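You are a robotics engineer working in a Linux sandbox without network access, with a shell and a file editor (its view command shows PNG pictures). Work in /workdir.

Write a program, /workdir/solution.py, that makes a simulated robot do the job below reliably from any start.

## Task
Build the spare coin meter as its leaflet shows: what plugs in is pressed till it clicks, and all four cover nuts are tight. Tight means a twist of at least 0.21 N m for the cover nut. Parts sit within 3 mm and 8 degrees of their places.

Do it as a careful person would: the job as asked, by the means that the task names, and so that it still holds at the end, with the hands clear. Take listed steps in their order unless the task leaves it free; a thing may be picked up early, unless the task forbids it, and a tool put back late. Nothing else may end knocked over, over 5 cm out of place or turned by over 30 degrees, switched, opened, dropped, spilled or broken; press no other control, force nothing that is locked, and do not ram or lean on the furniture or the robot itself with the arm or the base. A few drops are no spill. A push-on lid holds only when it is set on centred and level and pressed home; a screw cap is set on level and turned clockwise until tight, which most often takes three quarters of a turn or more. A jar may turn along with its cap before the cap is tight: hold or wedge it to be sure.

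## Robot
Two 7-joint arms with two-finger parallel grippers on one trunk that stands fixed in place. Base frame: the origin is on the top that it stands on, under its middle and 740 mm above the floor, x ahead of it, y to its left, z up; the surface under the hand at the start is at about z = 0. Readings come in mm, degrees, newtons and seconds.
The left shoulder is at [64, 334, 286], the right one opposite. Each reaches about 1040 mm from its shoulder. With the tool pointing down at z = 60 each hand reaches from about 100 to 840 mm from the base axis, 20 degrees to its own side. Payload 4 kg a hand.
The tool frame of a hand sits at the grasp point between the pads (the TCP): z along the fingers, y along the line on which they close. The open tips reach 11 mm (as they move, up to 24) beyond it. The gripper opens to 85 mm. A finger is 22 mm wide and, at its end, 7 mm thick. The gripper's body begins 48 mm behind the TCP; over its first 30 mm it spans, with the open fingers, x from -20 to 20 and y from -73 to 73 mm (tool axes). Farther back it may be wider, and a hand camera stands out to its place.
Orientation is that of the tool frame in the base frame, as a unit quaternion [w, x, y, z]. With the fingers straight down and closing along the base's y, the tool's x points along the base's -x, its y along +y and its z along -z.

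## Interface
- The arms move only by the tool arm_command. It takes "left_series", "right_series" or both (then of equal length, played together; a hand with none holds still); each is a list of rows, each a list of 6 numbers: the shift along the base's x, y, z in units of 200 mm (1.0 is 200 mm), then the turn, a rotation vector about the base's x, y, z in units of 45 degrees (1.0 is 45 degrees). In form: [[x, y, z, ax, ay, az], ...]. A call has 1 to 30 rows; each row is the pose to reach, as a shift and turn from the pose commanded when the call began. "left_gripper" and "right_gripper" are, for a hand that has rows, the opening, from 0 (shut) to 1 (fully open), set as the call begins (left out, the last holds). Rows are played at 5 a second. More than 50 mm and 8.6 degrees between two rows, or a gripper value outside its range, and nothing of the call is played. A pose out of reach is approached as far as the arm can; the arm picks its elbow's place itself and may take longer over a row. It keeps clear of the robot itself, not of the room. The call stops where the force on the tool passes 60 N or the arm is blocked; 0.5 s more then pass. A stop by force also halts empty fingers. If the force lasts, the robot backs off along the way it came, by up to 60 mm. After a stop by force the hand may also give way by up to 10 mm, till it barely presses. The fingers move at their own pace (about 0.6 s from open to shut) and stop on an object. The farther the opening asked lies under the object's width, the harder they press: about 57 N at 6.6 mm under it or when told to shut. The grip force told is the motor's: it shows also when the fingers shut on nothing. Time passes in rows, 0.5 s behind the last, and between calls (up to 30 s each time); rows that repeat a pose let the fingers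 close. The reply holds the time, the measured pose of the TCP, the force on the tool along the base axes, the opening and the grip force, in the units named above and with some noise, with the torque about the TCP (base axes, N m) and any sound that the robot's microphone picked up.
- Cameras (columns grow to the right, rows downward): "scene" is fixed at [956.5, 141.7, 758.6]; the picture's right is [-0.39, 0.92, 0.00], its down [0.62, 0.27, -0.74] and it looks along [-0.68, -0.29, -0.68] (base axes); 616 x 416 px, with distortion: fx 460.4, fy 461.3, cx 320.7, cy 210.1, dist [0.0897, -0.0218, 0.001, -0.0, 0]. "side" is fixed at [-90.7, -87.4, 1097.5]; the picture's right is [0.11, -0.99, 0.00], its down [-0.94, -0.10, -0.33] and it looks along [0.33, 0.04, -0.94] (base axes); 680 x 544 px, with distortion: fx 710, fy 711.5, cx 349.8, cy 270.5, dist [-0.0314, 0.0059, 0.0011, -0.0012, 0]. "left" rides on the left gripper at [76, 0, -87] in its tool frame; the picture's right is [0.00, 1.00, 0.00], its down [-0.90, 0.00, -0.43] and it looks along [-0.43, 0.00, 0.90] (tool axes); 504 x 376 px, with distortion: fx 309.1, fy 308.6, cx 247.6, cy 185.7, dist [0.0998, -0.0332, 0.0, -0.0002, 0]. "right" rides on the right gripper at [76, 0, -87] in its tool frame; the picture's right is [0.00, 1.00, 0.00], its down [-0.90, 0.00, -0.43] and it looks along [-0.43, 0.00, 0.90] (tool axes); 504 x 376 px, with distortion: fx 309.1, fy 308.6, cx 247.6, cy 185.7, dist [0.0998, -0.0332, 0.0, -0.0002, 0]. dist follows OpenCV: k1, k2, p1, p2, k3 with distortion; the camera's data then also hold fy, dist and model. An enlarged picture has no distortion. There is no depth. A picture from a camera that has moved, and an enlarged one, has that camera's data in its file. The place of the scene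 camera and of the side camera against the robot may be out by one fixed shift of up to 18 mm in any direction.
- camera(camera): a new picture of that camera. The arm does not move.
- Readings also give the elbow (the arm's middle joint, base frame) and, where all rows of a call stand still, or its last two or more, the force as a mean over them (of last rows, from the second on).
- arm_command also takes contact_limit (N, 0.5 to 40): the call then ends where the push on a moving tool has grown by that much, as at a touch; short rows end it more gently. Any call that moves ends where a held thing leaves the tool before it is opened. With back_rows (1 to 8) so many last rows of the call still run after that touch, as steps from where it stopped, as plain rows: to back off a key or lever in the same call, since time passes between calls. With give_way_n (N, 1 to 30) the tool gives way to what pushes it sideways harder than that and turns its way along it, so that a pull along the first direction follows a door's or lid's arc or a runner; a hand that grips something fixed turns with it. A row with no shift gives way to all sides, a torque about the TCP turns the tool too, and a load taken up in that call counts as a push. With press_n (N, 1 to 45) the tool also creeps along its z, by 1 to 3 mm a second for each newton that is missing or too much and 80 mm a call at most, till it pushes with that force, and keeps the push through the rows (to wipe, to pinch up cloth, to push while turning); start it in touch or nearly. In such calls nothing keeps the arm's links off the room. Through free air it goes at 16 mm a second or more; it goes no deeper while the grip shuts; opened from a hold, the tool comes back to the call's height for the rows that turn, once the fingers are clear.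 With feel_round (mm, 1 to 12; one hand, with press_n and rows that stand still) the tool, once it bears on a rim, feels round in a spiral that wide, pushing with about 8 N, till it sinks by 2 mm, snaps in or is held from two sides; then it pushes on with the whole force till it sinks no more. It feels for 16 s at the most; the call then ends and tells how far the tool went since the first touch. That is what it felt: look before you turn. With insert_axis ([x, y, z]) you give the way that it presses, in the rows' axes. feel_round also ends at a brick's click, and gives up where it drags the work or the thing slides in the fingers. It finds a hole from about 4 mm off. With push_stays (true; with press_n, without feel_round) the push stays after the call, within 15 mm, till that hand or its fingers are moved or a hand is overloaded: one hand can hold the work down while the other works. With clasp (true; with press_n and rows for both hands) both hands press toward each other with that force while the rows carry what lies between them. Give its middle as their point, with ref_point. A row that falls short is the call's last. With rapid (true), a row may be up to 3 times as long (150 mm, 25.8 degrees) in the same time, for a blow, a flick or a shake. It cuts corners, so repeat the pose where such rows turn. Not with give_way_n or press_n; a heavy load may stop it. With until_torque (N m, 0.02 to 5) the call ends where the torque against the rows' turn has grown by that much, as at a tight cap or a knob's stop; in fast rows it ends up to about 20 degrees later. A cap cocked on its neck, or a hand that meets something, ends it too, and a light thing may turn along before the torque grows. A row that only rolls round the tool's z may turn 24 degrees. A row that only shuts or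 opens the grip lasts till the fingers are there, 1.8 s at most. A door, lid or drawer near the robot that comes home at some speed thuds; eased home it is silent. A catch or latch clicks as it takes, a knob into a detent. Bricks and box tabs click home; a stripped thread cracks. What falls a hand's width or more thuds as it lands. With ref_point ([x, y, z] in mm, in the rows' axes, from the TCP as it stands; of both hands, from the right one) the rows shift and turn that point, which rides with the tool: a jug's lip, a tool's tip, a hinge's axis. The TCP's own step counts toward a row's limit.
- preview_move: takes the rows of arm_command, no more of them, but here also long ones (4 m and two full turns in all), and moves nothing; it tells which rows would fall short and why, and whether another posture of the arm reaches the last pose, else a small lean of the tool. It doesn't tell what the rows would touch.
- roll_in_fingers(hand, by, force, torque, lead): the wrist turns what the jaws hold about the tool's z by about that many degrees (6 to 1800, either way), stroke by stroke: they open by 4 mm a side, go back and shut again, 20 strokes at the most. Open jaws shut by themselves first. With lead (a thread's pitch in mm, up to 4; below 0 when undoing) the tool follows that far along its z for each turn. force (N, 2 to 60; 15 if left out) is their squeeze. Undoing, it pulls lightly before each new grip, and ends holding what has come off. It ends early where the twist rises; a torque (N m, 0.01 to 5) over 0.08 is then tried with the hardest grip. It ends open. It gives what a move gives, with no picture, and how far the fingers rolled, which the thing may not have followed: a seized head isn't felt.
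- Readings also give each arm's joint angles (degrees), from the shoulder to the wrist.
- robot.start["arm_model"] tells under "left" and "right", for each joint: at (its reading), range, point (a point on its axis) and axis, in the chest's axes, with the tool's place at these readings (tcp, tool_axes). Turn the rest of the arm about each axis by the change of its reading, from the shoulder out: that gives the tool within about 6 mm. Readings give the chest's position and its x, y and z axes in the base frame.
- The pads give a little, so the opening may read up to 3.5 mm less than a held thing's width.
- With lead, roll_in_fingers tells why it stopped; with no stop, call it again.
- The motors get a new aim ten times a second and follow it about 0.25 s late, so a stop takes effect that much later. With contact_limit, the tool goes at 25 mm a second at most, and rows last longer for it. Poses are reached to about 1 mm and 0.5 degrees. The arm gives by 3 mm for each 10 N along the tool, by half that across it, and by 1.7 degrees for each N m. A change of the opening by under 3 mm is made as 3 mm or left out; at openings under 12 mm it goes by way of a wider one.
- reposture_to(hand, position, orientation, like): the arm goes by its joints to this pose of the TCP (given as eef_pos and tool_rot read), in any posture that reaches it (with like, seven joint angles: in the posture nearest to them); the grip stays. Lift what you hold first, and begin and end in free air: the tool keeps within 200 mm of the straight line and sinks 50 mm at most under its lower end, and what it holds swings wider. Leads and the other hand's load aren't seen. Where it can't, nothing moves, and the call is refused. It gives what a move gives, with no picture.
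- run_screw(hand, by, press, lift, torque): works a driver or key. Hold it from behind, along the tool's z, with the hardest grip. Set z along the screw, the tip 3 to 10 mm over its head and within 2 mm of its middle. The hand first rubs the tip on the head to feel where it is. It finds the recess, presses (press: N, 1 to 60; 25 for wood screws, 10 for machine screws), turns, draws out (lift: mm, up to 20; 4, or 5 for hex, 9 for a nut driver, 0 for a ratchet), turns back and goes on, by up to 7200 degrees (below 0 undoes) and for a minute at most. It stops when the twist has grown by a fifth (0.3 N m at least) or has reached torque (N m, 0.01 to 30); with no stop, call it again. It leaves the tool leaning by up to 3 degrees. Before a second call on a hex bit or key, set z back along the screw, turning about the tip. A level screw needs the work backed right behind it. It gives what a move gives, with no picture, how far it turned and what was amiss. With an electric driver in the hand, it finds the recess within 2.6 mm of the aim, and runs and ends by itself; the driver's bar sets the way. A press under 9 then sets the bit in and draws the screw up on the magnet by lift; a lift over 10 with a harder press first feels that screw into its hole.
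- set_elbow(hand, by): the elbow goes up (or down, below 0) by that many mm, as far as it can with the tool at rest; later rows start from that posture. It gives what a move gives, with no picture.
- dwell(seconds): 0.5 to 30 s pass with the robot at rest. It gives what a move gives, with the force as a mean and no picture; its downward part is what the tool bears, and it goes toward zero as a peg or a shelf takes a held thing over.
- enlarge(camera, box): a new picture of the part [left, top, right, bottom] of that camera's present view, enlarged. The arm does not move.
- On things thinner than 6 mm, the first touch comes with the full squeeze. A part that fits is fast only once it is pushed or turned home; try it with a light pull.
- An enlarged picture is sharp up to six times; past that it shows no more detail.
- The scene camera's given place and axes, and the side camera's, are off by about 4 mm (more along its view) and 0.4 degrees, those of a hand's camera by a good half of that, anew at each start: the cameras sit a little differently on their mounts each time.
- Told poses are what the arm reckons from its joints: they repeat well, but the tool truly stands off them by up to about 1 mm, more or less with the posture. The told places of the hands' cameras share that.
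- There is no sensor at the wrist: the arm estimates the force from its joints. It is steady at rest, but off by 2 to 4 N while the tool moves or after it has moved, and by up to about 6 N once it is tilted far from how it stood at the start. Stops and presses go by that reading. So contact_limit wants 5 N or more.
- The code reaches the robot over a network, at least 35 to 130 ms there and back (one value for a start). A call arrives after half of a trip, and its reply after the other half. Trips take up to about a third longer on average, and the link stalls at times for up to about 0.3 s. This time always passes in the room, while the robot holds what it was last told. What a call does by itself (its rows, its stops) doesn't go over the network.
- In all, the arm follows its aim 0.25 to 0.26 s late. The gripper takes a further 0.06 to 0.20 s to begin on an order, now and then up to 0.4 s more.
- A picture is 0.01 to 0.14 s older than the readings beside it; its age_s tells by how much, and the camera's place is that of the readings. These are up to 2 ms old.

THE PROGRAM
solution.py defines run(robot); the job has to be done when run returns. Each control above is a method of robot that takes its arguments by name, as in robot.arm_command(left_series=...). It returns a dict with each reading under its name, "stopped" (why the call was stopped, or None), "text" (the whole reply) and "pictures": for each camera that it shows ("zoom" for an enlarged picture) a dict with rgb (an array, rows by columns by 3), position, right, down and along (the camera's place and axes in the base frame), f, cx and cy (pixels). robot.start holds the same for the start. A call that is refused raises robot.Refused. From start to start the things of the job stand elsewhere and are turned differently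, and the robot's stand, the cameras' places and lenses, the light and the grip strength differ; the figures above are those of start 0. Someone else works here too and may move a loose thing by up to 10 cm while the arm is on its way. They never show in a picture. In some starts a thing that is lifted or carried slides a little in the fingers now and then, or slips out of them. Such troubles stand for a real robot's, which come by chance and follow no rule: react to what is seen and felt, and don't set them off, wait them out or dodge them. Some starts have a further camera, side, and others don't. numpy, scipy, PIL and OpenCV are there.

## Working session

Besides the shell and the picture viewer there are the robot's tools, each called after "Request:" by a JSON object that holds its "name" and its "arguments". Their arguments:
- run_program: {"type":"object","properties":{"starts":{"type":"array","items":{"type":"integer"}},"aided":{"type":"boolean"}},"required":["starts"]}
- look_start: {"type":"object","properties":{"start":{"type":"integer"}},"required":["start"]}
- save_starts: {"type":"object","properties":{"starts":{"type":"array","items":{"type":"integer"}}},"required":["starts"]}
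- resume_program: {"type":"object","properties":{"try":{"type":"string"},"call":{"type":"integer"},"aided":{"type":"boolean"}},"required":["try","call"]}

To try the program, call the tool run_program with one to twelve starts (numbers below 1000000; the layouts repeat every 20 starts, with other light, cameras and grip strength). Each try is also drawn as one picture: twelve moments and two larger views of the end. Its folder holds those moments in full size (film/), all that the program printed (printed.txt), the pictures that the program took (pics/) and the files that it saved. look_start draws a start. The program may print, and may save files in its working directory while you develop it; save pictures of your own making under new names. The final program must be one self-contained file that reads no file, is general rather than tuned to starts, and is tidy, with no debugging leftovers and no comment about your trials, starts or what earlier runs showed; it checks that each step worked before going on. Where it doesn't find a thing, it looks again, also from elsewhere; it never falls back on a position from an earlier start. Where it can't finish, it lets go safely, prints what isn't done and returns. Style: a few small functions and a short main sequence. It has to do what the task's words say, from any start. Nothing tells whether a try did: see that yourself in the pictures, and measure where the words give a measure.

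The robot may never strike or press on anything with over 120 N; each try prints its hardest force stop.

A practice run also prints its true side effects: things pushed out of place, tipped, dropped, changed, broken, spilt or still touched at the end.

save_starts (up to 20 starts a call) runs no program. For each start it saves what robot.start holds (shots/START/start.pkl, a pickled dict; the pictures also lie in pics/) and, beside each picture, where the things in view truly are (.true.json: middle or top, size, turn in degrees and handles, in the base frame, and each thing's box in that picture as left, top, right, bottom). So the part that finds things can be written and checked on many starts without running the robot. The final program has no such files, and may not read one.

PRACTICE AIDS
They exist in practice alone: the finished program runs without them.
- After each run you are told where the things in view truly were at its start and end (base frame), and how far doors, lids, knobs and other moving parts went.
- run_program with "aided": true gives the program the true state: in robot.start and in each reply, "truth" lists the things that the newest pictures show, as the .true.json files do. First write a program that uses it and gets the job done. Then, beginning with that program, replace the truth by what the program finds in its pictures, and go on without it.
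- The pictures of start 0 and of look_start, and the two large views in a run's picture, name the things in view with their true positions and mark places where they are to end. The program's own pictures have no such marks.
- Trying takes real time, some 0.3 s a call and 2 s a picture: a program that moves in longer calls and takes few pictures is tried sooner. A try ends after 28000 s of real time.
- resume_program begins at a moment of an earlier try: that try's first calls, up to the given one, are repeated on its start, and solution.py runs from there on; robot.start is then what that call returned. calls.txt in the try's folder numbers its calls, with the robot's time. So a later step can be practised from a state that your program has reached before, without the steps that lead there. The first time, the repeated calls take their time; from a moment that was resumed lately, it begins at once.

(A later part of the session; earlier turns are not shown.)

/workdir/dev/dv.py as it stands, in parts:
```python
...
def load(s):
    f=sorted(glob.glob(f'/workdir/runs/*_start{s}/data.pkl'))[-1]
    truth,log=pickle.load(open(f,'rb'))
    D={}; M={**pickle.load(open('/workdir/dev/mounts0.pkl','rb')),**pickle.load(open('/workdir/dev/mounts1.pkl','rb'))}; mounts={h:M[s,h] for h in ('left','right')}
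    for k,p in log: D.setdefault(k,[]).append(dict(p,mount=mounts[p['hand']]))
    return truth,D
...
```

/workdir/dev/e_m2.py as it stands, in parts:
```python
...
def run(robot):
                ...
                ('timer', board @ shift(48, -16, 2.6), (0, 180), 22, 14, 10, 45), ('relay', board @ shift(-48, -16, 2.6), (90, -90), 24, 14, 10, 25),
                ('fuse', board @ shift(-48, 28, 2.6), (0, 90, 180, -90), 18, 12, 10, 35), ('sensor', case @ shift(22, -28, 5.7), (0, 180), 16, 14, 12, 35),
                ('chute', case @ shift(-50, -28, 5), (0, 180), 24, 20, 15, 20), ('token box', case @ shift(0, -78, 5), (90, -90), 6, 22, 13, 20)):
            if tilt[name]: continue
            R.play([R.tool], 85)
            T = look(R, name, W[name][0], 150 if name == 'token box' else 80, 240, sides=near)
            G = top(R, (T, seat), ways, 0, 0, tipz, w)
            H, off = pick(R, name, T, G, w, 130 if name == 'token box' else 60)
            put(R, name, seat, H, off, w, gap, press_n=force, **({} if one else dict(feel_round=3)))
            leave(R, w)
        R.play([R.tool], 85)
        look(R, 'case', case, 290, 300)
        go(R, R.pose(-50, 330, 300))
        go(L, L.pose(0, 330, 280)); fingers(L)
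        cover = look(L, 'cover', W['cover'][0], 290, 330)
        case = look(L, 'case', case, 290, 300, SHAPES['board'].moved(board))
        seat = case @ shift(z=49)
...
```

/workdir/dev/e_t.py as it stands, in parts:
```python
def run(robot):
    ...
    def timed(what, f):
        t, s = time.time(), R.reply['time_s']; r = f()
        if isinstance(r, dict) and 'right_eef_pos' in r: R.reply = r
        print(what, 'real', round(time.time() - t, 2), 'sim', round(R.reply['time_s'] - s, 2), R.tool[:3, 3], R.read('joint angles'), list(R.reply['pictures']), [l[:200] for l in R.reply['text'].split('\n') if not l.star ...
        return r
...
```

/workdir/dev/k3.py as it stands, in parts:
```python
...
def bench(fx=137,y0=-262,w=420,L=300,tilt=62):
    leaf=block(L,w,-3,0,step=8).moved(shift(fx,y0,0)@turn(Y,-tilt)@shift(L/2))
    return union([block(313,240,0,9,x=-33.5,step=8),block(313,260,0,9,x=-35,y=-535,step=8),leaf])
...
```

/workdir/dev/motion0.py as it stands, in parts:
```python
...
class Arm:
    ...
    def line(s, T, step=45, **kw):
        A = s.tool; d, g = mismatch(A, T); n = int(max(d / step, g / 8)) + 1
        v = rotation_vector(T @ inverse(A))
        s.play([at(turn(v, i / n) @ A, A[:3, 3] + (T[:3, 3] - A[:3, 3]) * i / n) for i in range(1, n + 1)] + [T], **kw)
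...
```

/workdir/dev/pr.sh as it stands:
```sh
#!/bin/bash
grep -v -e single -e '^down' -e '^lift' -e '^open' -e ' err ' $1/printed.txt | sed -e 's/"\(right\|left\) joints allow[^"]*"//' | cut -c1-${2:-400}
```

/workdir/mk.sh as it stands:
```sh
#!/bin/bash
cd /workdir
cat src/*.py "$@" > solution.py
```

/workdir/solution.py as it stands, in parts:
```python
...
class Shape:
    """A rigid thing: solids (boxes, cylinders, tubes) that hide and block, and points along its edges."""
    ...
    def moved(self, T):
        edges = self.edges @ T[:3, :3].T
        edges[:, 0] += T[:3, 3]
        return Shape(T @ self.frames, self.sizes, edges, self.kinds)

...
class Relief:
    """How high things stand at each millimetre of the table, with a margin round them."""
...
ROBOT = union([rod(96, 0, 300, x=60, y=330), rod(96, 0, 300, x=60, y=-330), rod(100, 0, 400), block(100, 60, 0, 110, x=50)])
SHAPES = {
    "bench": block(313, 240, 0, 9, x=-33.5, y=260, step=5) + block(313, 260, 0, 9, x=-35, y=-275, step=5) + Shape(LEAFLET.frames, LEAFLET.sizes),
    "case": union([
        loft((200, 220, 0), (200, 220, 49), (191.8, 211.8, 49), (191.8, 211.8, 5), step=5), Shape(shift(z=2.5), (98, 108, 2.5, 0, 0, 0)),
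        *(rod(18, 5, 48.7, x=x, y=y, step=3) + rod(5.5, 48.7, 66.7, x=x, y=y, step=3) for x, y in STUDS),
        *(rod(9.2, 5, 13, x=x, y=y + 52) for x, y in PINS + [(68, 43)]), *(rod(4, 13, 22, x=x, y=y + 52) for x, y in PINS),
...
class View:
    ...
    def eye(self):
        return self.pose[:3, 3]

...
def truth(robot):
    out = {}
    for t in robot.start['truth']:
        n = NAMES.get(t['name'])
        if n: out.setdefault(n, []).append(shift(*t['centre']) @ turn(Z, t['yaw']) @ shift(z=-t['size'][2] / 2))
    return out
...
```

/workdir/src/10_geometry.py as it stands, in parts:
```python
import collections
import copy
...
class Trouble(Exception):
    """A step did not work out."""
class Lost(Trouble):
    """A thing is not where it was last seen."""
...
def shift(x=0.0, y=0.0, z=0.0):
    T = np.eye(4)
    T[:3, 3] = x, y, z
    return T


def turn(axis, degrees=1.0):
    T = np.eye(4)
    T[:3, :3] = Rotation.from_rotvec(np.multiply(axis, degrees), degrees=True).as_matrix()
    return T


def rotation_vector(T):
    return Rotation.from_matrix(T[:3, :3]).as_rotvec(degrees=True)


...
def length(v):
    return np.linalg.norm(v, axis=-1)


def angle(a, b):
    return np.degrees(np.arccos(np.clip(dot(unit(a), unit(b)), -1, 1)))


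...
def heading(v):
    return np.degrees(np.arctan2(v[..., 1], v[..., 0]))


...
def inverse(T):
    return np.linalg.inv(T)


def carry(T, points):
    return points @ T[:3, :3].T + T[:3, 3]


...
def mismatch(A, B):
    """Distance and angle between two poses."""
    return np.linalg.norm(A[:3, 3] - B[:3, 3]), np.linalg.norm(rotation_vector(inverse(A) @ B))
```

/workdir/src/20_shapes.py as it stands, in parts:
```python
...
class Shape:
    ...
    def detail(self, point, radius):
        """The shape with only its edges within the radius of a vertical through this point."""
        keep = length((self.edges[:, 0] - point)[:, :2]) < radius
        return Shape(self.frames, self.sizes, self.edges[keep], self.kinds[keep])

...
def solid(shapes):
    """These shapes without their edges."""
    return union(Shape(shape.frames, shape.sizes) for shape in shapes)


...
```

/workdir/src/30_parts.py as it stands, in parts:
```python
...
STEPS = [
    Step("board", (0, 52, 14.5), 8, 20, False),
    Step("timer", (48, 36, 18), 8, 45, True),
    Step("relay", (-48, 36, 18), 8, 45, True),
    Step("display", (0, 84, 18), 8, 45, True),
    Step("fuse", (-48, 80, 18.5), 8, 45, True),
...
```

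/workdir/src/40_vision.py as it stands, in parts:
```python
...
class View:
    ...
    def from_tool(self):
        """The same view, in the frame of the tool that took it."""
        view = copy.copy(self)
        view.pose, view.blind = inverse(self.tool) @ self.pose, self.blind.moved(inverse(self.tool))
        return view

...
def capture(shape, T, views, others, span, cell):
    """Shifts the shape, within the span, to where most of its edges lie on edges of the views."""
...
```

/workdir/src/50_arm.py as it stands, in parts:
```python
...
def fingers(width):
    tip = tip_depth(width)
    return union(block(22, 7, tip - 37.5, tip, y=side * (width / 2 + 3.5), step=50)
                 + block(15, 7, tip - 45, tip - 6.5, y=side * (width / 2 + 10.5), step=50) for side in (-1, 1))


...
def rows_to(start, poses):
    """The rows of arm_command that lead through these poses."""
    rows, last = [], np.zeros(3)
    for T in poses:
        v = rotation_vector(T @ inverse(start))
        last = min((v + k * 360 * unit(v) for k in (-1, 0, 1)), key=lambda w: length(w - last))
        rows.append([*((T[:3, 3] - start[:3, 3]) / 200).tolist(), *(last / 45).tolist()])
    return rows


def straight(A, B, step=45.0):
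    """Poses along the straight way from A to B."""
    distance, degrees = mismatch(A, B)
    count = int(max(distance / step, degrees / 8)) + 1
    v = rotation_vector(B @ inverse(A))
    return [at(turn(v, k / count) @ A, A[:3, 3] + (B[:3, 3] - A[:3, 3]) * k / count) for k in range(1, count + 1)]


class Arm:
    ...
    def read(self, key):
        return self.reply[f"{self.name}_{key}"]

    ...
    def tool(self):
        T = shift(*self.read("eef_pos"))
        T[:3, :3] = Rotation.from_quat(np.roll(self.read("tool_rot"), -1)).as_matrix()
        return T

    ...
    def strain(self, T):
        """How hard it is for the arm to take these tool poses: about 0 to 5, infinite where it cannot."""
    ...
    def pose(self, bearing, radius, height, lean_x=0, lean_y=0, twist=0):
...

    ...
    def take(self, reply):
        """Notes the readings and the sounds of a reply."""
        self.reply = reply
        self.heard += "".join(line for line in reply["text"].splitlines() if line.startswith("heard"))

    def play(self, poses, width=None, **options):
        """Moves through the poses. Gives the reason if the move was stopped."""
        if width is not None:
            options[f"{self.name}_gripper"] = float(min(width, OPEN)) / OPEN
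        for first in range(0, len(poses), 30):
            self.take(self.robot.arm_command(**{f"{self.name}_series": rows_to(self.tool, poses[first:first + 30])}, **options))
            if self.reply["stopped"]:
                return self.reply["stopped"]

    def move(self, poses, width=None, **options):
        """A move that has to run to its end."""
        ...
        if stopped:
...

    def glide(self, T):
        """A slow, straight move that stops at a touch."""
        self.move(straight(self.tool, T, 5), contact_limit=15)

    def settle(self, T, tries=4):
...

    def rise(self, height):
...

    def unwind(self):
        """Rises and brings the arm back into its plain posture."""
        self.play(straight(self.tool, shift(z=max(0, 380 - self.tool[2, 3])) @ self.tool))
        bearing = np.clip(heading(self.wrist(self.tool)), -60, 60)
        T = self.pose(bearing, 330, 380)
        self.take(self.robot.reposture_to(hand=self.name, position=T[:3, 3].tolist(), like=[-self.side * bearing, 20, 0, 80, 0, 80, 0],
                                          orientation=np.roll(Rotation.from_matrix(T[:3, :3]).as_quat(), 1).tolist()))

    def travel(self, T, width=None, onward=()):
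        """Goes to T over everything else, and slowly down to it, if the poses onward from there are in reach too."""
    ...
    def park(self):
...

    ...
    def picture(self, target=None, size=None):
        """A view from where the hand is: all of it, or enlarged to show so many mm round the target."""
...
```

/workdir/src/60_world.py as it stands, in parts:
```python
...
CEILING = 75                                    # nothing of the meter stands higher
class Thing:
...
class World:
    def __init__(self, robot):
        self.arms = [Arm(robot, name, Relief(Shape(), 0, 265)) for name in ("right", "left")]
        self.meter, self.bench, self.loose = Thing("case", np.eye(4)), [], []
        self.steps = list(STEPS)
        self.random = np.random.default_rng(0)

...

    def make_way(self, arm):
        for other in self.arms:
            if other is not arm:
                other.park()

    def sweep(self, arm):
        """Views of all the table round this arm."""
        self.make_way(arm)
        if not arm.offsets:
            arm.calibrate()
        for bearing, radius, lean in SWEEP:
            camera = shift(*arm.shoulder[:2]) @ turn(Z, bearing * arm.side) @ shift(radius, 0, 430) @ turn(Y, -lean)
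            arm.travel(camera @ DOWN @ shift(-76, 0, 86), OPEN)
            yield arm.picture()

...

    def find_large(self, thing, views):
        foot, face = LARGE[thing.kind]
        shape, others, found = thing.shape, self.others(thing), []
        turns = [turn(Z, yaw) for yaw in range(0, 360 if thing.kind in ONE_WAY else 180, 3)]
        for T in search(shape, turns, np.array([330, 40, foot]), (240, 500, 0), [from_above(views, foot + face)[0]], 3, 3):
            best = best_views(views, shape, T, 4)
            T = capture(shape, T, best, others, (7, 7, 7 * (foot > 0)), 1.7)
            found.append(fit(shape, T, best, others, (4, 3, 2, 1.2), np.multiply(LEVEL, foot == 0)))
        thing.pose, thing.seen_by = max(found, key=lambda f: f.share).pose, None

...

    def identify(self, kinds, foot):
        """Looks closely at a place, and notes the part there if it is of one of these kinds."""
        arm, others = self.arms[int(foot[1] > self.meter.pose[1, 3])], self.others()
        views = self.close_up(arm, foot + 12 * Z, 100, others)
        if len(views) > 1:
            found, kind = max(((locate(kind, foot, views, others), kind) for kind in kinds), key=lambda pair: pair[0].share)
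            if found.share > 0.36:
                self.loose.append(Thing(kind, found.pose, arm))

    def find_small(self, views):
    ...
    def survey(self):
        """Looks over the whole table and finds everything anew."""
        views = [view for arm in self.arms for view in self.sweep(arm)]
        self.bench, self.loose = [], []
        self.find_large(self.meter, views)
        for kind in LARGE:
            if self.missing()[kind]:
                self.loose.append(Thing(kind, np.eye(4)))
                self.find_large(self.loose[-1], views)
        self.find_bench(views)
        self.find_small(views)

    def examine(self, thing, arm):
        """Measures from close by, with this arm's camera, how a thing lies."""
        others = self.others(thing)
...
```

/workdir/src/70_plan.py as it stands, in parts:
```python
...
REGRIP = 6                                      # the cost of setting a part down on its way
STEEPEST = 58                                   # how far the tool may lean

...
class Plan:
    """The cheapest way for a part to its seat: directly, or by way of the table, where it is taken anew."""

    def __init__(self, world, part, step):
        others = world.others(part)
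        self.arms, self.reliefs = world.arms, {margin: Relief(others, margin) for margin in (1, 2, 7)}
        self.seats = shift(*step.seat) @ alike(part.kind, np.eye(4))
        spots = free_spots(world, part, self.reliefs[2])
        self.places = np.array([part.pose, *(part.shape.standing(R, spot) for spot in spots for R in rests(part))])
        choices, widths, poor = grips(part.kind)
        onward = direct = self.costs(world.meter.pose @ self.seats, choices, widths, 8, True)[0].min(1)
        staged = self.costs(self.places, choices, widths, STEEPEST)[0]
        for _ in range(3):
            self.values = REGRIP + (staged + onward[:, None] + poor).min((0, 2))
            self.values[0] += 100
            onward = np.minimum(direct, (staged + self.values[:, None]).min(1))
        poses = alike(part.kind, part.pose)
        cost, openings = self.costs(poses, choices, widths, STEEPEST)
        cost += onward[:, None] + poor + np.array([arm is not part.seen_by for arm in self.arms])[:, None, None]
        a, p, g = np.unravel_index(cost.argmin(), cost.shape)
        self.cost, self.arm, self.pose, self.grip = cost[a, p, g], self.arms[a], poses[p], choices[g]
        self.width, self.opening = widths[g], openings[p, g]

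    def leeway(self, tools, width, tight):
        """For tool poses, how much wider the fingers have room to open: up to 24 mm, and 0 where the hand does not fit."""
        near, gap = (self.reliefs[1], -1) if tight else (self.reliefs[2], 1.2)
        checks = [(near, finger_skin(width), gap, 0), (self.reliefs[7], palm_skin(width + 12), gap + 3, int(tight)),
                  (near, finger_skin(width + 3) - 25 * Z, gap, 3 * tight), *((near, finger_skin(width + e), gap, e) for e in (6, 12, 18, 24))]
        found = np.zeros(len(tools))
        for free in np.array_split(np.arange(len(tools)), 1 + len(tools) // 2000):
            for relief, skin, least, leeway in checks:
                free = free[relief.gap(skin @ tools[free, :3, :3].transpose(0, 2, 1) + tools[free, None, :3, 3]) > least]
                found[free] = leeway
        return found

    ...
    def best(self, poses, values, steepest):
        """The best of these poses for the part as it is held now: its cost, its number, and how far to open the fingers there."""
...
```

View /workdir/start0/pics/000_side.png

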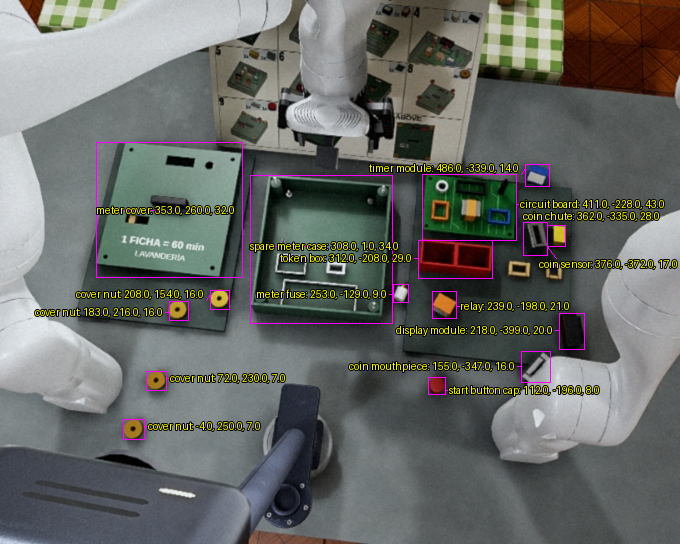

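```bash
cd /workdir && ls runs | tail -5; ls runs/$(ls runs | tail -1); cat dev/e_m3.py; python3 - <<'E'
import json
t=json.load(open('/workdir/shots/1/pics/000_scene.true.json'))
print(type(t)); 
for x in (t if isinstance(t,list) else t.get('things',t)): print(x)
E
```

```text
018_start57
018_start58
018_start59
018_start60
018_start67
calls.txt
data.pkl
film
film.png
pics
printed.txt
solution.py
def top(arm, T, ways, x, y, tipz, w):
    return min((shift(x, y, tipz + tip_depth(w)) @ turn(Z, a) @ DOWN for a in ways), key=lambda G: max(abs(arm.posture(t @ G)[5]) for t in T))
def pick(arm, name, T, G, w, size):
    go(arm, shift(z=90) @ T @ G)
    arm.play(straight(arm.tool, shift(z=25) @ T @ G) + [shift(z=25) @ T @ G], w + 16)
    arm.play(straight(arm.tool, T @ G, 5), contact_limit=15); say(arm, 'down')
    arm.play([arm.tool], 0); say(arm, 'shut')
    arm.play(straight(arm.tool, shift(z=110) @ arm.tool, 15)); say(arm, 'lift')
    v = snap(arm, 'held' + name, carry(arm.tool @ inverse(G), SHAPES[name].edges[:, 0].mean(0)), size)
    tool = v.told @ inverse(CAMERA)
    F, share, n = fit(SHAPES[name], tool @ inverse(G), [v], reaches=(2, 1.5, 1, .7, .5), stiffness=np.diag([20, 20, 20, 3, 3, 3.]))
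    H = inverse(F) @ tool
    print('held', name, (inverse(G) @ H)[:3, 3], rotation_vector(inverse(G) @ H), round(share, 2), n)
    return H, shift(*(arm.tool - tool)[:3, 3])
def put(arm, name, seat, H, off, w, gap, **how):
    P = off @ seat @ H
    go(arm, shift(z=90) @ P)
    exact(arm, shift(z=gap) @ P, 2)
    snap(arm, 'over' + name)
    arm.play([arm.tool] * 12, **how); say(arm, 'press'); print('     off', (arm.tool - P)[:3, 3])
    snap(arm, 'in' + name)
def leave(arm, w):
    arm.play([arm.tool], w + 10); say(arm, 'open')
    arm.play(straight(arm.tool, shift(z=90) @ arm.tool, 15))
def run(robot):
    L, R = Arm(robot, 'left'), Arm(robot, 'right')
    W = truth(robot); tilt = {NAMES[t['name']]: t['tilt'] for t in robot.start['truth']}
    one = tilt['sensor'] == 0
    near = ((-80, 30), (80, 30))
    try:
        go(L, L.pose(60, 330, 300))
        go(R, R.pose(20, 330, 280))
        fingers(R)
        board = look(R, 'board', W['board'][0], 170, 260, sides=near)
        case = look(R, 'case', W['case'][0], 290, 300)
        seat = case @ shift(0, 52, 14.7)
        G = top(R, (board, seat), (90, -90), 0, -14, 6, 30)
        H, off = pick(R, 'board', board, G, 30, 400)
        put(R, 'board', seat, H, off, 30, 12, press_n=20); leave(R, 30)
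        board = look(R, 'board', seat, 170, 260, SHAPES['case'].moved(case), sides=near)
        for name, seat, ways, w, tipz, gap, force in (
                ('relay', board @ shift(-48, -16, 2.6), (90, -90), 24, 14, 10, 45),
                ('chute', case @ shift(-50, -28, 6), (0, 180), 24, 20, 15, 20)):
            if tilt[name]: continue
            R.play([R.tool], 85)
            T = look(R, name, W[name][0], 80, 240, sides=near)
            G = top(R, (T, seat), ways, 0, 0, tipz, w)
            H, off = pick(R, name, T, G, w, 60)
            put(R, name, seat, H, off, w, gap, press_n=force)
            leave(R, w)
        R.play([R.tool], 85)
        go(R, R.pose(-50, 330, 300))
        go(L, L.pose(0, 330, 280)); fingers(L)
        cover = look(L, 'cover', W['cover'][0], 290, 330)
        case = look(L, 'case', case, 290, 300, SHAPES['board'].moved(board))
        seat = case @ shift(z=49.5)
        G = top(L, (cover, seat), (0, 180), 0, 4, 6, 13)
        H, off = pick(L, 'cover', cover, G, 13, 400)
        put(L, 'cover', seat, H, off, 13, 22, press_n=15)
        L.play([L.tool] * 10, press_n=25); say(L, 'again'); print('     off', (L.tool - off @ seat @ H)[:3, 3])
        leave(L, 13)
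        L.play([L.tool], 85)
        cover = look(L, 'cover', seat, 290, 330)
        print('cover in case', (inverse(case) @ cover)[:3, 3])
        T = max(W['nut'], key=lambda T: np.linalg.norm(T[:2, 3] - (60, 330)))
        if not one:
            T = look(L, 'nut', T, 70, 240, sides=near)
            seat = cover @ shift(87, -97, 3)
            T = at(turn(Z, L.posture(T @ DOWN)[0]), T[:3, 3]); seat = at(turn(Z, L.posture(seat @ DOWN)[0]), seat[:3, 3])
            G = top(L, (T, seat), (0,), 0, 0, 3, 27)
            H, off = pick(L, 'nut', T, G, 27, 60)
            if L.read('width') > 5:
                put(L, 'nut', seat, H, off, 27, 18, press_n=8)
                for k in range(3):
                    L.reply = robot.roll_in_fingers(hand='left', by=1800, torque=0.3, lead=1.0); say(L, 'roll')
                    print('     off', (L.tool - off @ seat @ H)[:3, 3], L.read('joint angles'))
                    snap(L, 'rolled', seat[:3, 3], 70)
                leave(L, 27)
        for name, seat, ways, w, tipz, gap in (('mouthpiece', cover @ shift(-50, -28, -4), (0, 180), 22, 8.5, 10), ('cap', cover @ shift(50, 82, 3), (0, 180), 24, 3, 17)):
            L.play([L.tool], 85)
            T = look(L, name, W[name][0], 80, 240, sides=((-130, 30), (130, 30)))
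            if name == 'cap': T = at(seat, T[:3, 3])
            G = top(L, (T, seat), ways, 0, 0, tipz, w)
            H, off = pick(L, name, T, G, w, 60)
            put(L, name, seat, H, off, w, gap, press_n=45)
            leave(L, w)
            L.play([L.tool], 85)
            T = look(L, name, seat, 80, 240, sides=near)
            print('seated', (inverse(cover) @ T)[:3, 3])
    finally:
        pickle.dump(LOG, open('log.pkl', 'wb'))
<class 'dict'>
{'name': 'spare meter case', 'centre': [315.0, 107.0, 34.0], 'size': [200.0, 220.0, 67.0], 'yaw': -92.0, 'tilt': 0, 'foot_top_z': [0.0, 67.0], 'box': [255, 214, 409, 350]}
{'name': 'circuit board', 'centre': [399.0, -126.0, 43.0], 'size': [150.0, 100.0, 51.0], 'yaw': -90.0, 'tilt': 0, 'foot_top_z': [17.0, 68.0], 'box': [132, 251, 242, 320]}
{'name': 'coin chute', 'centre': [417.0, -260.0, 28.0], 'size': [40.0, 24.0, 38.0], 'yaw': -94.0, 'tilt': 0, 'foot_top_z': [9.0, 47.0], 'box': [90, 257, 125, 286]}
{'name': 'token box', 'centre': [300.0, -106.0, 29.0], 'size': [110.0, 40.0, 40.0], 'yaw': -90.0, 'tilt': 0, 'foot_top_z': [9.0, 49.0], 'box': [186, 216, 256, 259]}
{'name': 'meter cover', 'centre': [353.0, 360.0, 32.0], 'size': [200.0, 220.0, 22.0], 'yaw': -90.0, 'tilt': 0, 'foot_top_z': [21.0, 43.0], 'box': [412, 257, 560, 415]}
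{'name': 'relay', 'centre': [235.0, -73.0, 24.0], 'size': [24.0, 30.0, 30.0], 'yaw': -90.0, 'tilt': 0, 'foot_top_z': [9.0, 39.0], 'box': [243, 205, 261, 227]}
{'name': 'timer module', 'centre': [235.0, -143.0, 24.0], 'size': [32.0, 22.0, 30.0], 'yaw': -90.0, 'tilt': 0, 'foot_top_z': [9.0, 39.0], 'box': [206, 199, 228, 219]}
{'name': 'display module', 'centre': [161.0, -277.0, 20.0], 'size': [52.0, 22.0, 30.0], 'yaw': -136.0, 'tilt': 90, 'foot_top_z': [9.0, 31.0], 'box': [159, 158, 182, 184]}
{'name': 'meter fuse', 'centre': [345.0, -262.0, 18.0], 'size': [18.0, 18.0, 27.0], 'yaw': -46.0, 'tilt': 90, 'foot_top_z': [9.0, 27.0], 'box': [121, 236, 139, 250]}
{'name': 'coin sensor', 'centre': [300.0, -212.0, 23.0], 'size': [28.0, 16.0, 28.0], 'yaw': -90.0, 'tilt': 0, 'foot_top_z': [9.0, 38.0], 'box': [157, 218, 177, 234]}
{'name': 'cover nut', 'centre': [208.0, 384.0, 16.0], 'size': [28.0, 27.0, 14.0], 'yaw': -103.0, 'tilt': 0, 'foot_top_z': [9.0, 23.0], 'box': [497, 252, 515, 269]}
{'name': 'cover nut', 'centre': [39.0, 411.0, 7.0], 'size': [28.0, 27.0, 14.0], 'yaw': 64.0, 'tilt': 0, 'foot_top_z': [0.0, 14.0], 'box': [514, 192, 531, 205]}
{'name': 'cover nut', 'centre': [212.0, 320.0, 16.0], 'size': [28.0, 27.0, 14.0], 'yaw': 177.0, 'tilt': 0, 'foot_top_z': [9.0, 23.0], 'box': [460, 246, 477, 262]}
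{'name': 'cover nut', 'centre': [193.0, 270.0, 16.0], 'size': [28.0, 27.0, 14.0], 'yaw': -90.0, 'tilt': 0, 'foot_top_z': [9.0, 23.0], 'box': [432, 232, 449, 248]}
{'name': 'start button cap', 'centre': [115.0, -110.0, 8.0], 'size': [24.0, 24.0, 15.0], 'yaw': 69.0, 'tilt': 0, 'foot_top_z': [0.0, 15.0], 'box': [251, 169, 263, 182]}
{'name': 'coin mouthpiece', 'centre': [173.0, -167.0, 18.0], 'size': [48.0, 22.0, 17.0], 'yaw': 83.0, 'tilt': 0, 'foot_top_z': [9.0, 26.0], 'box': [204, 177, 232, 195]}
```

```bash
cd /workdir && df -h . | tail -1 && python3 - <<'E'
import re
p='src/50_arm.py'; s=open(p).read()
s=s.replace('''        self.reply = reply
        self.heard += "".join(line for line in reply["text"].splitlines() if line.startswith("heard"))
''','''        self.reply = reply
        self.heard += "".join(line for line in reply["text"].splitlines() if line.startswith("heard"))
        if self.held and ("left the tool" in str(reply["stopped"]) or self.read("width") < 2):
            part, self.held = self.held, None
            raise Lost(f"the {part.kind} slipped out of the fingers")
''')
s=s.replace('''    def glide(self, T):
        """A slow, straight move that stops at a touch."""
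        self.move(straight(self.tool, T, 5), contact_limit=15)
''','''    def glide(self, *poses):
        """A slow move from pose to pose. At a touch it goes back to where it began."""
        start = self.tool
        if self.play([P for A, B in zip((start, *poses), poses) for P in straight(A, B, 5)], contact_limit=15):
            self.play(straight(self.tool, start, 10))
            raise Trouble(f"the {self.name} hand met something")
''')
s=s.replace('''    def unwind(self):
''','''    def let_go(self, opening):
        """Opens the fingers and draws them back."""
        if self.held:
            self.held.pose, self.held = self.tool @ inverse(self.grip), None
        self.play([self.tool] * 3, opening)
        self.play(straight(self.tool, self.tool @ shift(z=-40), 8))

    def unwind(self):
''')
open(p,'w').write(s)

p='src/60_world.py'; s=open(p).read()
s=s.replace('''    def make_way(self, arm):
''','''    def arm_near(self, point):
        return self.arms[int(point[1] > self.meter.pose[1, 3])]

    def make_way(self, arm):
''')
s=s.replace("arm, others = self.arms[int(foot[1] > self.meter.pose[1, 3])], self.others()","arm, others = self.arm_near(foot), self.others()")
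s=s.replace("        self.steps = list(STEPS)\n","        self.steps, self.known = list(STEPS), False\n")
s=s.replace("        self.find_small(views)\n\n","        self.find_small(views)\n        self.known = True\n\n")
open(p,'w').write(s)

p='src/70_plan.py'; s=open(p).read()
s=s.replace("STEEPEST = 58 ","STEEPEST = 62 ").replace("(self.reliefs[2], 1.2)","(self.reliefs[2], 0.5)")
open(p,'w').write(s)
E
cat > src/80_work.py <<'E'


# ---------------------------------------------------------------- the work

ATTEMPTS = 12                                   # how often a part is picked up, or looked for, before giving up


def confirm(world, arm, part):
    """Makes sure from just over a part that it is still there. Gives the small shift that it shows."""
    views, others = [arm.picture(part.middle, part.shape.span + 40)], world.others(part)
    T = capture(part.shape, part.pose, views, others, (6, 6, 0), 1)
    found = fit(part.shape, T, views, others, (2, 1.2, 0.8), (30, 30, 5, 0, 0, 100))
    distance, degrees = mismatch(found.pose, part.pose)
    if found.share < 0.33 or distance > 4 or degrees > 6:
        raise Trouble(f"the {part.kind} does not lie as it did")
    return found.pose @ inverse(part.pose)


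def check_hold(arm):
    """Measures how the part sits in the fingers."""
    shape, T = arm.held.shape, inverse(arm.grip)
    views = [arm.picture(carry(arm.tool @ T, shape.middle), shape.span + 20).from_tool()]
    pinch = shift(z=18)
    slips = [np.eye(4), *(pinch @ turn(Y, a) @ inverse(pinch) for a in (-12, 12))]
    fits = [fit(shape, capture(shape, slip @ T, views, Shape(), (4, 0, 0), 0.8), views, Shape(), (2, 1.2, 0.8, 0.5), (60, 0.5, 60, 1, 60, 3))
            for slip in slips]
    found = max(fits, key=lambda f: f.share - mismatch(f.pose, T)[1] / 200)
    if found.share < 0.25:
        raise Trouble(f"the {arm.held.kind} does not show as it should in the fingers")
    arm.grip = inverse(found.pose)


def pick(world, part, plan):
    arm, T = plan.arm, plan.pose @ plan.grip
    world.make_way(arm)
    arm.travel(T @ shift(z=-45), plan.opening, [T])
    correction = confirm(world, arm, part)
    part.pose, T = correction @ plan.pose, correction @ T
    arm.glide(T @ shift(z=-30), T)
    arm.move([arm.tool], 0)
    if abs(arm.read("width") - plan.width) > 4.5:
        arm.let_go(plan.opening)
        raise Trouble(f"the fingers did not close on the {part.kind}")
    off = (inverse(T) @ arm.tool)[:3, 3] * (1, 0, 1)
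    arm.held, arm.grip, part.seen_by = part, plan.grip @ shift(*off), None
    arm.rise(70)
    check_hold(arm)


def set_down(plan):
    """Stands the held part on the table, where it can best be taken anew."""
    arm, values = plan.arm, np.minimum(plan.values, 200)
    for _ in range(4):
        cost, k, opening = plan.best(plan.places, values, STEEPEST + 4)
        if arm.held and cost < np.inf:
            with contextlib.suppress(Trouble):
                arm.travel(shift(z=30) @ plan.places[k] @ arm.grip, onward=[plan.places[k] @ arm.grip])
                with contextlib.suppress(Trouble):
                    check_hold(arm)
                arm.glide(shift(z=4) @ plan.places[k] @ arm.grip)
                break
            values[length(plan.places[:, :3, 3] - plan.places[k, :3, 3]) < 30] = np.inf
    if arm.held:
        arm.play([arm.tool] * 6, press_n=9, insert_axis=[0, 0, -1])
        arm.let_go(opening)


def sight(world, arm, step, views):
    """Takes one more view of the seat, and corrects where the meter stands by the edges round the seat."""
    meter, radius = world.meter, SHAPES[step.kind].span / 2 + 30
    views.append(arm.picture(carry(meter.pose, np.array(step.seat)), 2 * radius))
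    if arm.held:
        views[-1].blind += solid([arm.held.shape.moved(views[-1].tool @ inverse(arm.grip))])
    shape, others = meter.shape.detail(step.seat, radius), world.others(meter, arm.held)
    T = capture(shape, meter.pose, views, others, (6, 6, 0), 1)
    found = fit(shape, T, views, others, (2, 1.2, 0.8), (1e4, 1e4, 1e3, 0, 0, 5))
    if found.share < 0.3:
        meter.seen_by = None
        raise Trouble(f"the seat of the {step.kind} is not where it was")
    meter.pose = found.pose


def sight_seat(world, arm, step, seat, grip):
    """Measures a seat from beside and from just over it, with the tool turned as it will be there."""
    views = []
    for back, height in ((60, 90), (0, step.entry + 5)):
        T = world.meter.pose @ seat @ grip
        arm.travel(shift(z=height) @ T @ shift(x=-back), onward=[T])
        sight(world, arm, step, views)


def press(world, arm, step, seat, **options):
    """Lines the held part up over its seat and presses it down. Gives how many mm it stays too high."""
    goal = world.meter.pose @ seat
    check_hold(arm)
    arm.settle(shift(z=step.entry + 4) @ goal @ arm.grip)
    arm.play([arm.tool] * 12, press_n=step.push, insert_axis=[0, 0, -1], **options)
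    if step.clicks and "snap" not in arm.heard and (arm.tool @ inverse(arm.grip) - goal)[2, 3] < 5:
        arm.play([shift(z=-depth) @ arm.tool for depth in (3, 6, 9, 12, 14, 16, 17, 17, 17, 12, 6, 0)])
    return (arm.tool @ inverse(arm.grip) - goal)[2, 3]


def tighten(arm):
    """Runs the nut that stands on its stud down. Tells whether it is tight."""
    top, arm.held = arm.tool[2, 3], None
    for _ in range(6):
        arm.take(arm.robot.roll_in_fingers(hand=arm.name, by=1800, torque=0.35, lead=1.0))
        if "hold nothing" in arm.reply["text"] or "rose to the torque" in arm.reply["text"]:
            break
    return "rose to the torque" in arm.reply["text"] and top - arm.tool[2, 3] > 7


def insert(world, arm, step, seat):
    """Brings the held part home in its seat. Tells whether it is."""
    if step.kind == "cover":
        arm.travel(shift(z=step.entry + 5) @ world.meter.pose @ seat @ arm.grip)
    else:
        sight_seat(world, arm, step, seat, arm.grip)
    arm.heard = ""
    for options in ({}, dict(feel_round=3), dict(feel_round=5)):
        proud = press(world, arm, step, seat, **options)
        if step.kind == "nut":
            return tighten(arm)
        if "snap" in arm.heard if step.clicks else proud < 2.5:
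            return True
        arm.rise(step.entry + 5 - proud)
    return False


def prepare(world, step):
    """Chooses the step's part and a plan for it, and has the arm that is to move it measure the part and the meter."""
    parts = [thing for thing in world.loose if thing.kind == step.kind]
    if not parts:
        raise Lost(f"no {step.kind} was found")
    part = min(parts, key=lambda thing: length(thing.middle - world.meter.middle))
    arm = part.seen_by or world.arm_near(part.middle)
    for _ in range(3):
        if part.seen_by is not arm:
            world.examine(part, arm)
        plan = Plan(world, part, step)
        arm = plan.arm
        if plan.cost == np.inf:
            raise Lost(f"there is no way to take hold of the {step.kind}")
        if part.seen_by is arm:
            break
    if world.meter.seen_by is not arm:
        world.examine(world.meter, arm)
    return part, plan


def handle(world, step):
    """Takes the step's part to its seat, or to a place on the way there. Tells whether it is home."""
    part, plan = prepare(world, step)
    arm = plan.arm
    if step.kind == "cover":
        sight_seat(world, arm, step, plan.seats[0], plan.grip)
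    try:
        pick(world, part, plan)
        cost, k, opening = plan.best(world.meter.pose @ plan.seats, 0, 12)
        if cost < np.inf and insert(world, arm, step, plan.seats[k]):
            arm.let_go(opening)
            world.loose.remove(part)
            world.meter.shape += part.shape.moved(plan.seats[k])
            return True
    finally:
        part.seen_by = None
        set_down(plan)


def carry_out(robot, world, step):
    """Tells whether the step could be done."""
    for _ in range(ATTEMPTS):
        try:
            if not world.known:
                world.survey()
            if handle(world, step):
                return True
        except (Trouble, robot.Refused) as trouble:
            print(f"{step.kind}: {trouble}")
            world.known &= not isinstance(trouble, Lost)


def run(robot):
    world = World(robot)
    while world.steps and carry_out(robot, world, world.steps[0]):
        world.steps.pop(0)
    for arm in world.arms:
        with contextlib.suppress(Trouble, robot.Refused):
            arm.park()
    if world.steps:
        print("Not done:", ", ".join(step.kind for step in world.steps))
E
sed -i 's/^import collections$/import collections\nimport contextlib/' src/10_geometry.py
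cat > dev/e_log.py <<'E'


# ================= development hooks
import pickle, time, traceback, os
np.set_printoptions(precision=1, suppress=True, linewidth=200)
NAMES = {'spare meter case': 'case', 'circuit board': 'board', 'meter cover': 'cover', 'timer module': 'timer', 'relay': 'relay', 'meter fuse': 'fuse', 'display module': 'display', 'coin sensor': 'sensor', 'coin chute': 'chute', 'token box': 'token box', 'cover nut': 'nut', 'coin mouthpiece': 'mouthpiece', 'start button cap': 'cap'}
class D: t = 0; n = 0; calls = 0; fits = []; truth = {}; world = None; t0 = time.time(); first = None; k = 0
def say(*a): print(f'[{D.t:6.0f} c{D.calls} r{time.time() - D.t0:.0f}]', *a, flush=True)
class Spy:
    def __init__(self, robot): self._r = robot; self.start = robot.start; self.Refused = robot.Refused; self.note(robot.start)
    def note(self, r):
        D.t = r.get('time_s', D.t)
        seen = {}
        for x in r.get('truth') or []:
            if x['name'] in NAMES: seen.setdefault(NAMES[x['name']], []).append(x)
        D.truth.update(seen)
    def __getattr__(self, name):
        f = getattr(self._r, name)
        def g(**k):
            D.calls += 1
            try: r = f(**k)
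            except self.Refused as e:
                say('   REFUSED', name, e); raise
            self.note(r)
            if name in ('arm_command', 'roll_in_fingers', 'reposture_to'):
                h = k.get('hand') or ('left' if 'left_series' in k else 'right')
                extra = [l[:260] for l in r['text'].split('\n') if not l.startswith(('left_', 'right_', 'chest', 'time_s', 'truth')) and l.strip()]
                extra = [l for l in extra if 'joints allow' not in l]
                opts = {a: b for a, b in k.items() if a in ('press_n', 'feel_round', 'by')}
                if extra or opts or name != 'arm_command' or k.get(h + '_gripper') == 0:
                    say('   ', name[:4], h[0], opts or '', np.array(r[h + '_eef_pos']), 'F', r[h + '_contact_force'], 'w', r[h + '_width'], r[h + '_grasp_force'], extra)
            return r
        return g
def terr(kind, T):
    c = carry(T, SHAPES[kind].middle)
    if kind not in D.truth: return ''
    x = min(D.truth[kind], key=lambda x: length(c - x['centre']))
    return f"err {c - x['centre']} tilt {angle(T[:3, 2], Z):.0f}/{x['tilt']} yaw {heading(T[:3, 0]):.1f}/{x['yaw']}"
def plain(o):
    if isinstance(o, Shape): return dict(frames=o.frames, sizes=o.sizes, edges=o.edges.astype('f4'), kinds=o.kinds.astype('f4'))
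    if isinstance(o, View): return dict(jpg=cv2.imencode('.jpg', o.rgb, [1, 96])[1], f=o.f, cx=o.centre[0], cy=o.centre[1], pose=o.pose, tool=o.tool, blind=plain(o.blind))
def dump(tag, pose=None, **more):
    if not D.fits: return ''
    shape, T, views, others, found = D.fits[-1] if pose is None else min(D.fits, key=lambda f: np.abs(f[4].pose - pose).sum() - 1e-3 * f[4].share)
    D.k += 1
    with open('fits.pkl', 'ab') as f:
        pickle.dump(dict(k=D.k, tag=tag, t=D.t, shape=plain(shape), T=T, views=[plain(v) for v in views], others=plain(others), pose=found.pose, share=found.share, count=found.count, **more), f)
    D.fits = []
    return f'#{D.k} share {found.share:.2f} n {found.count} v{len(views)}'
_fit = fit
def fit(shape, T, views, others, *a):
    found = _fit(shape, T, views, others, *a); D.fits.append((shape, T, list(views), others, found)); return found
def change(A, B): return f'{(B - A)[:3, 3]} {rotation_vector(B @ inverse(A))}'
def hook(owner, name):
    def deco(w):
        f = getattr(owner, name) if owner else globals()[name]
        def g(*a, **k): return w(f, *a, **k)
        setattr(owner, name, g) if owner else globals().__setitem__(name, g)
    return deco
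@hook(Arm, 'calibrate')
def _(f, arm):
    f(arm); say('calibrate', arm.name, arm.mount[:3, 3], dump('calib'))
@hook(World, 'find_large')
def _(f, w, thing, views):
    D.fits = []; f(w, thing, views); say('large', thing.kind, thing.middle, terr(thing.kind, thing.pose), dump('large ' + thing.kind, thing.pose))
@hook(World, 'identify')
def _(f, w, kinds, foot):
    D.fits = []; n = len(w.loose); f(w, kinds, foot)
    if len(w.loose) > n: t = w.loose[-1]; say('identify', t.kind, t.middle, f'tilt {angle(t.pose[:3, 2], Z):.0f}', terr(t.kind, t.pose), dump('identify ' + t.kind, t.pose, foot=foot))
    else: say('identify NOTHING', kinds, foot, dump('nothing', max(D.fits, key=lambda f: f[4].share)[4].pose, foot=foot) if D.fits else 'no views')
@hook(World, 'examine')
def _(f, w, thing, arm):
    D.fits = []; T = thing.pose
    try: f(w, thing, arm)
    finally: say('examine', thing.kind, arm.name, change(T, thing.pose), terr(thing.kind, thing.pose), dump('examine ' + thing.kind, thing.pose, before=T))
@hook(None, 'confirm')
def _(f, w, arm, part):
    D.fits = []
    try: return f(w, arm, part)
    finally: say('confirm', part.kind, change(part.pose, D.fits[-1][4].pose) if D.fits else '', dump('confirm ' + part.kind, before=part.pose))
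@hook(None, 'check_hold')
def _(f, arm):
    D.fits = []; G = arm.grip
    try: return f(arm)
    finally: say('hold', change(inverse(G), inverse(arm.grip)), terr(arm.held.kind, arm.tool @ inverse(arm.grip)), dump('hold ' + arm.held.kind, inverse(arm.grip), before=inverse(G)))
@hook(None, 'sight')
def _(f, w, arm, step, views):
    D.fits = []; T = w.meter.pose
    try: return f(w, arm, step, views)
    finally: say('sight', change(T @ shift(*step.seat), w.meter.pose @ shift(*step.seat)), dump('sight ' + step.kind, before=T))
@hook(None, 'pick')
def _(f, w, part, plan):
    T = plan.pose @ plan.grip
    say('PICK', part.kind, plan.arm.name, T[:3, 3], f'lean {angle(T[:3, 2], -Z):.0f} cost {plan.cost:.1f} width {plan.width} opening {plan.opening:.0f} strain {plan.arm.strain(T):.1f}')
    return f(w, part, plan)
@hook(None, 'press')
def _(f, w, arm, step, seat, **o):
    r = f(w, arm, step, seat, **o); say('PRESS', step.kind, f'proud {r:.1f}', change(w.meter.pose @ seat, arm.tool @ inverse(arm.grip)), arm.heard); return r
@hook(Arm, 'settle')
def _(f, arm, T, tries=4):
    f(arm, T, tries)
    if tries > 1 or mismatch(arm.tool, T)[0] > 3: say('    settled', change(T, arm.tool), arm.read('joint angles'))
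@hook(Arm, 'let_go')
def _(f, arm, opening):
    p = arm.held; T = arm.tool; f(arm, opening); say('LET GO', f'opening {opening:.0f} lean {angle(T[:3, 2], -Z):.0f}', (p.kind, p.middle) if p else '')
def freeze(w):
    th = lambda t: (t.kind, t.pose, t.seen_by and t.seen_by.name, plain(t.shape) if t.kind == 'case' else None)
    return dict(calls=D.calls, known=w.known, steps=len(w.steps), meter=th(w.meter), bench=list(map(th, w.bench)), loose=list(map(th, w.loose)), arms=[(a.mount, a.offsets, a.out_of_reach) for a in w.arms])
def thaw(w, s):
    def th(kind, pose, by, shape):
        t = Thing(kind, pose, {a.name: a for a in w.arms}.get(by))
        if shape: t.shape = Shape(**shape)
        return t
    w.known, w.steps, w.meter, w.bench, w.loose = s['known'], STEPS[len(STEPS) - s['steps']:], th(*s['meter']), [th(*x) for x in s['bench']], [th(*x) for x in s['loose']]
    for a, x in zip(w.arms, s['arms']):
        a.mount, a.offsets, a.out_of_reach = x; a.room = Relief(ROBOT + w.bench[-1].body, 15, CEILING)
    D.calls = s['calls']
@hook(None, 'handle')
def _(f, w, step):
    with open('states.pkl', 'ab') as fo: pickle.dump(freeze(w), fo)
    say('=====', step.kind, len(STEPS) - len(w.steps))
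    if len(STEPS) - len(w.steps) >= globals().get('STOP', 99) or D.t > globals().get('LIMIT', 5000): raise KeyboardInterrupt
    return f(w, step)
@hook(World, '__init__')
def _(f, w, robot):
    f(w, robot); D.world = w
    if 'STATE' in globals(): thaw(w, STATE)
_run = run
def run(robot):
    try: _run(Spy(robot))
    except KeyboardInterrupt: say('stopped early')
    say('END')
E
echo 'STOP=3' > dev/e_opt.py; ./mk.sh dev/e_log.py dev/e_opt.py && python3 -c "
import solution" && echo ok
```

```text
/dev/vda        252G  3.6G   78G   5% /
ok
```

```bash
cd /workdir && python3 - <<'E'
p='src/80_work.py'; s=open(p).read()
s=s.replace('''        part.seen_by = None
        set_down(plan)
''','''        part.seen_by = None
        if arm.held:
            set_down(plan)
''')
open(p,'w').write(s)
E
./mk.sh dev/e_log.py dev/e_opt.py
```

```text
(no output)
```

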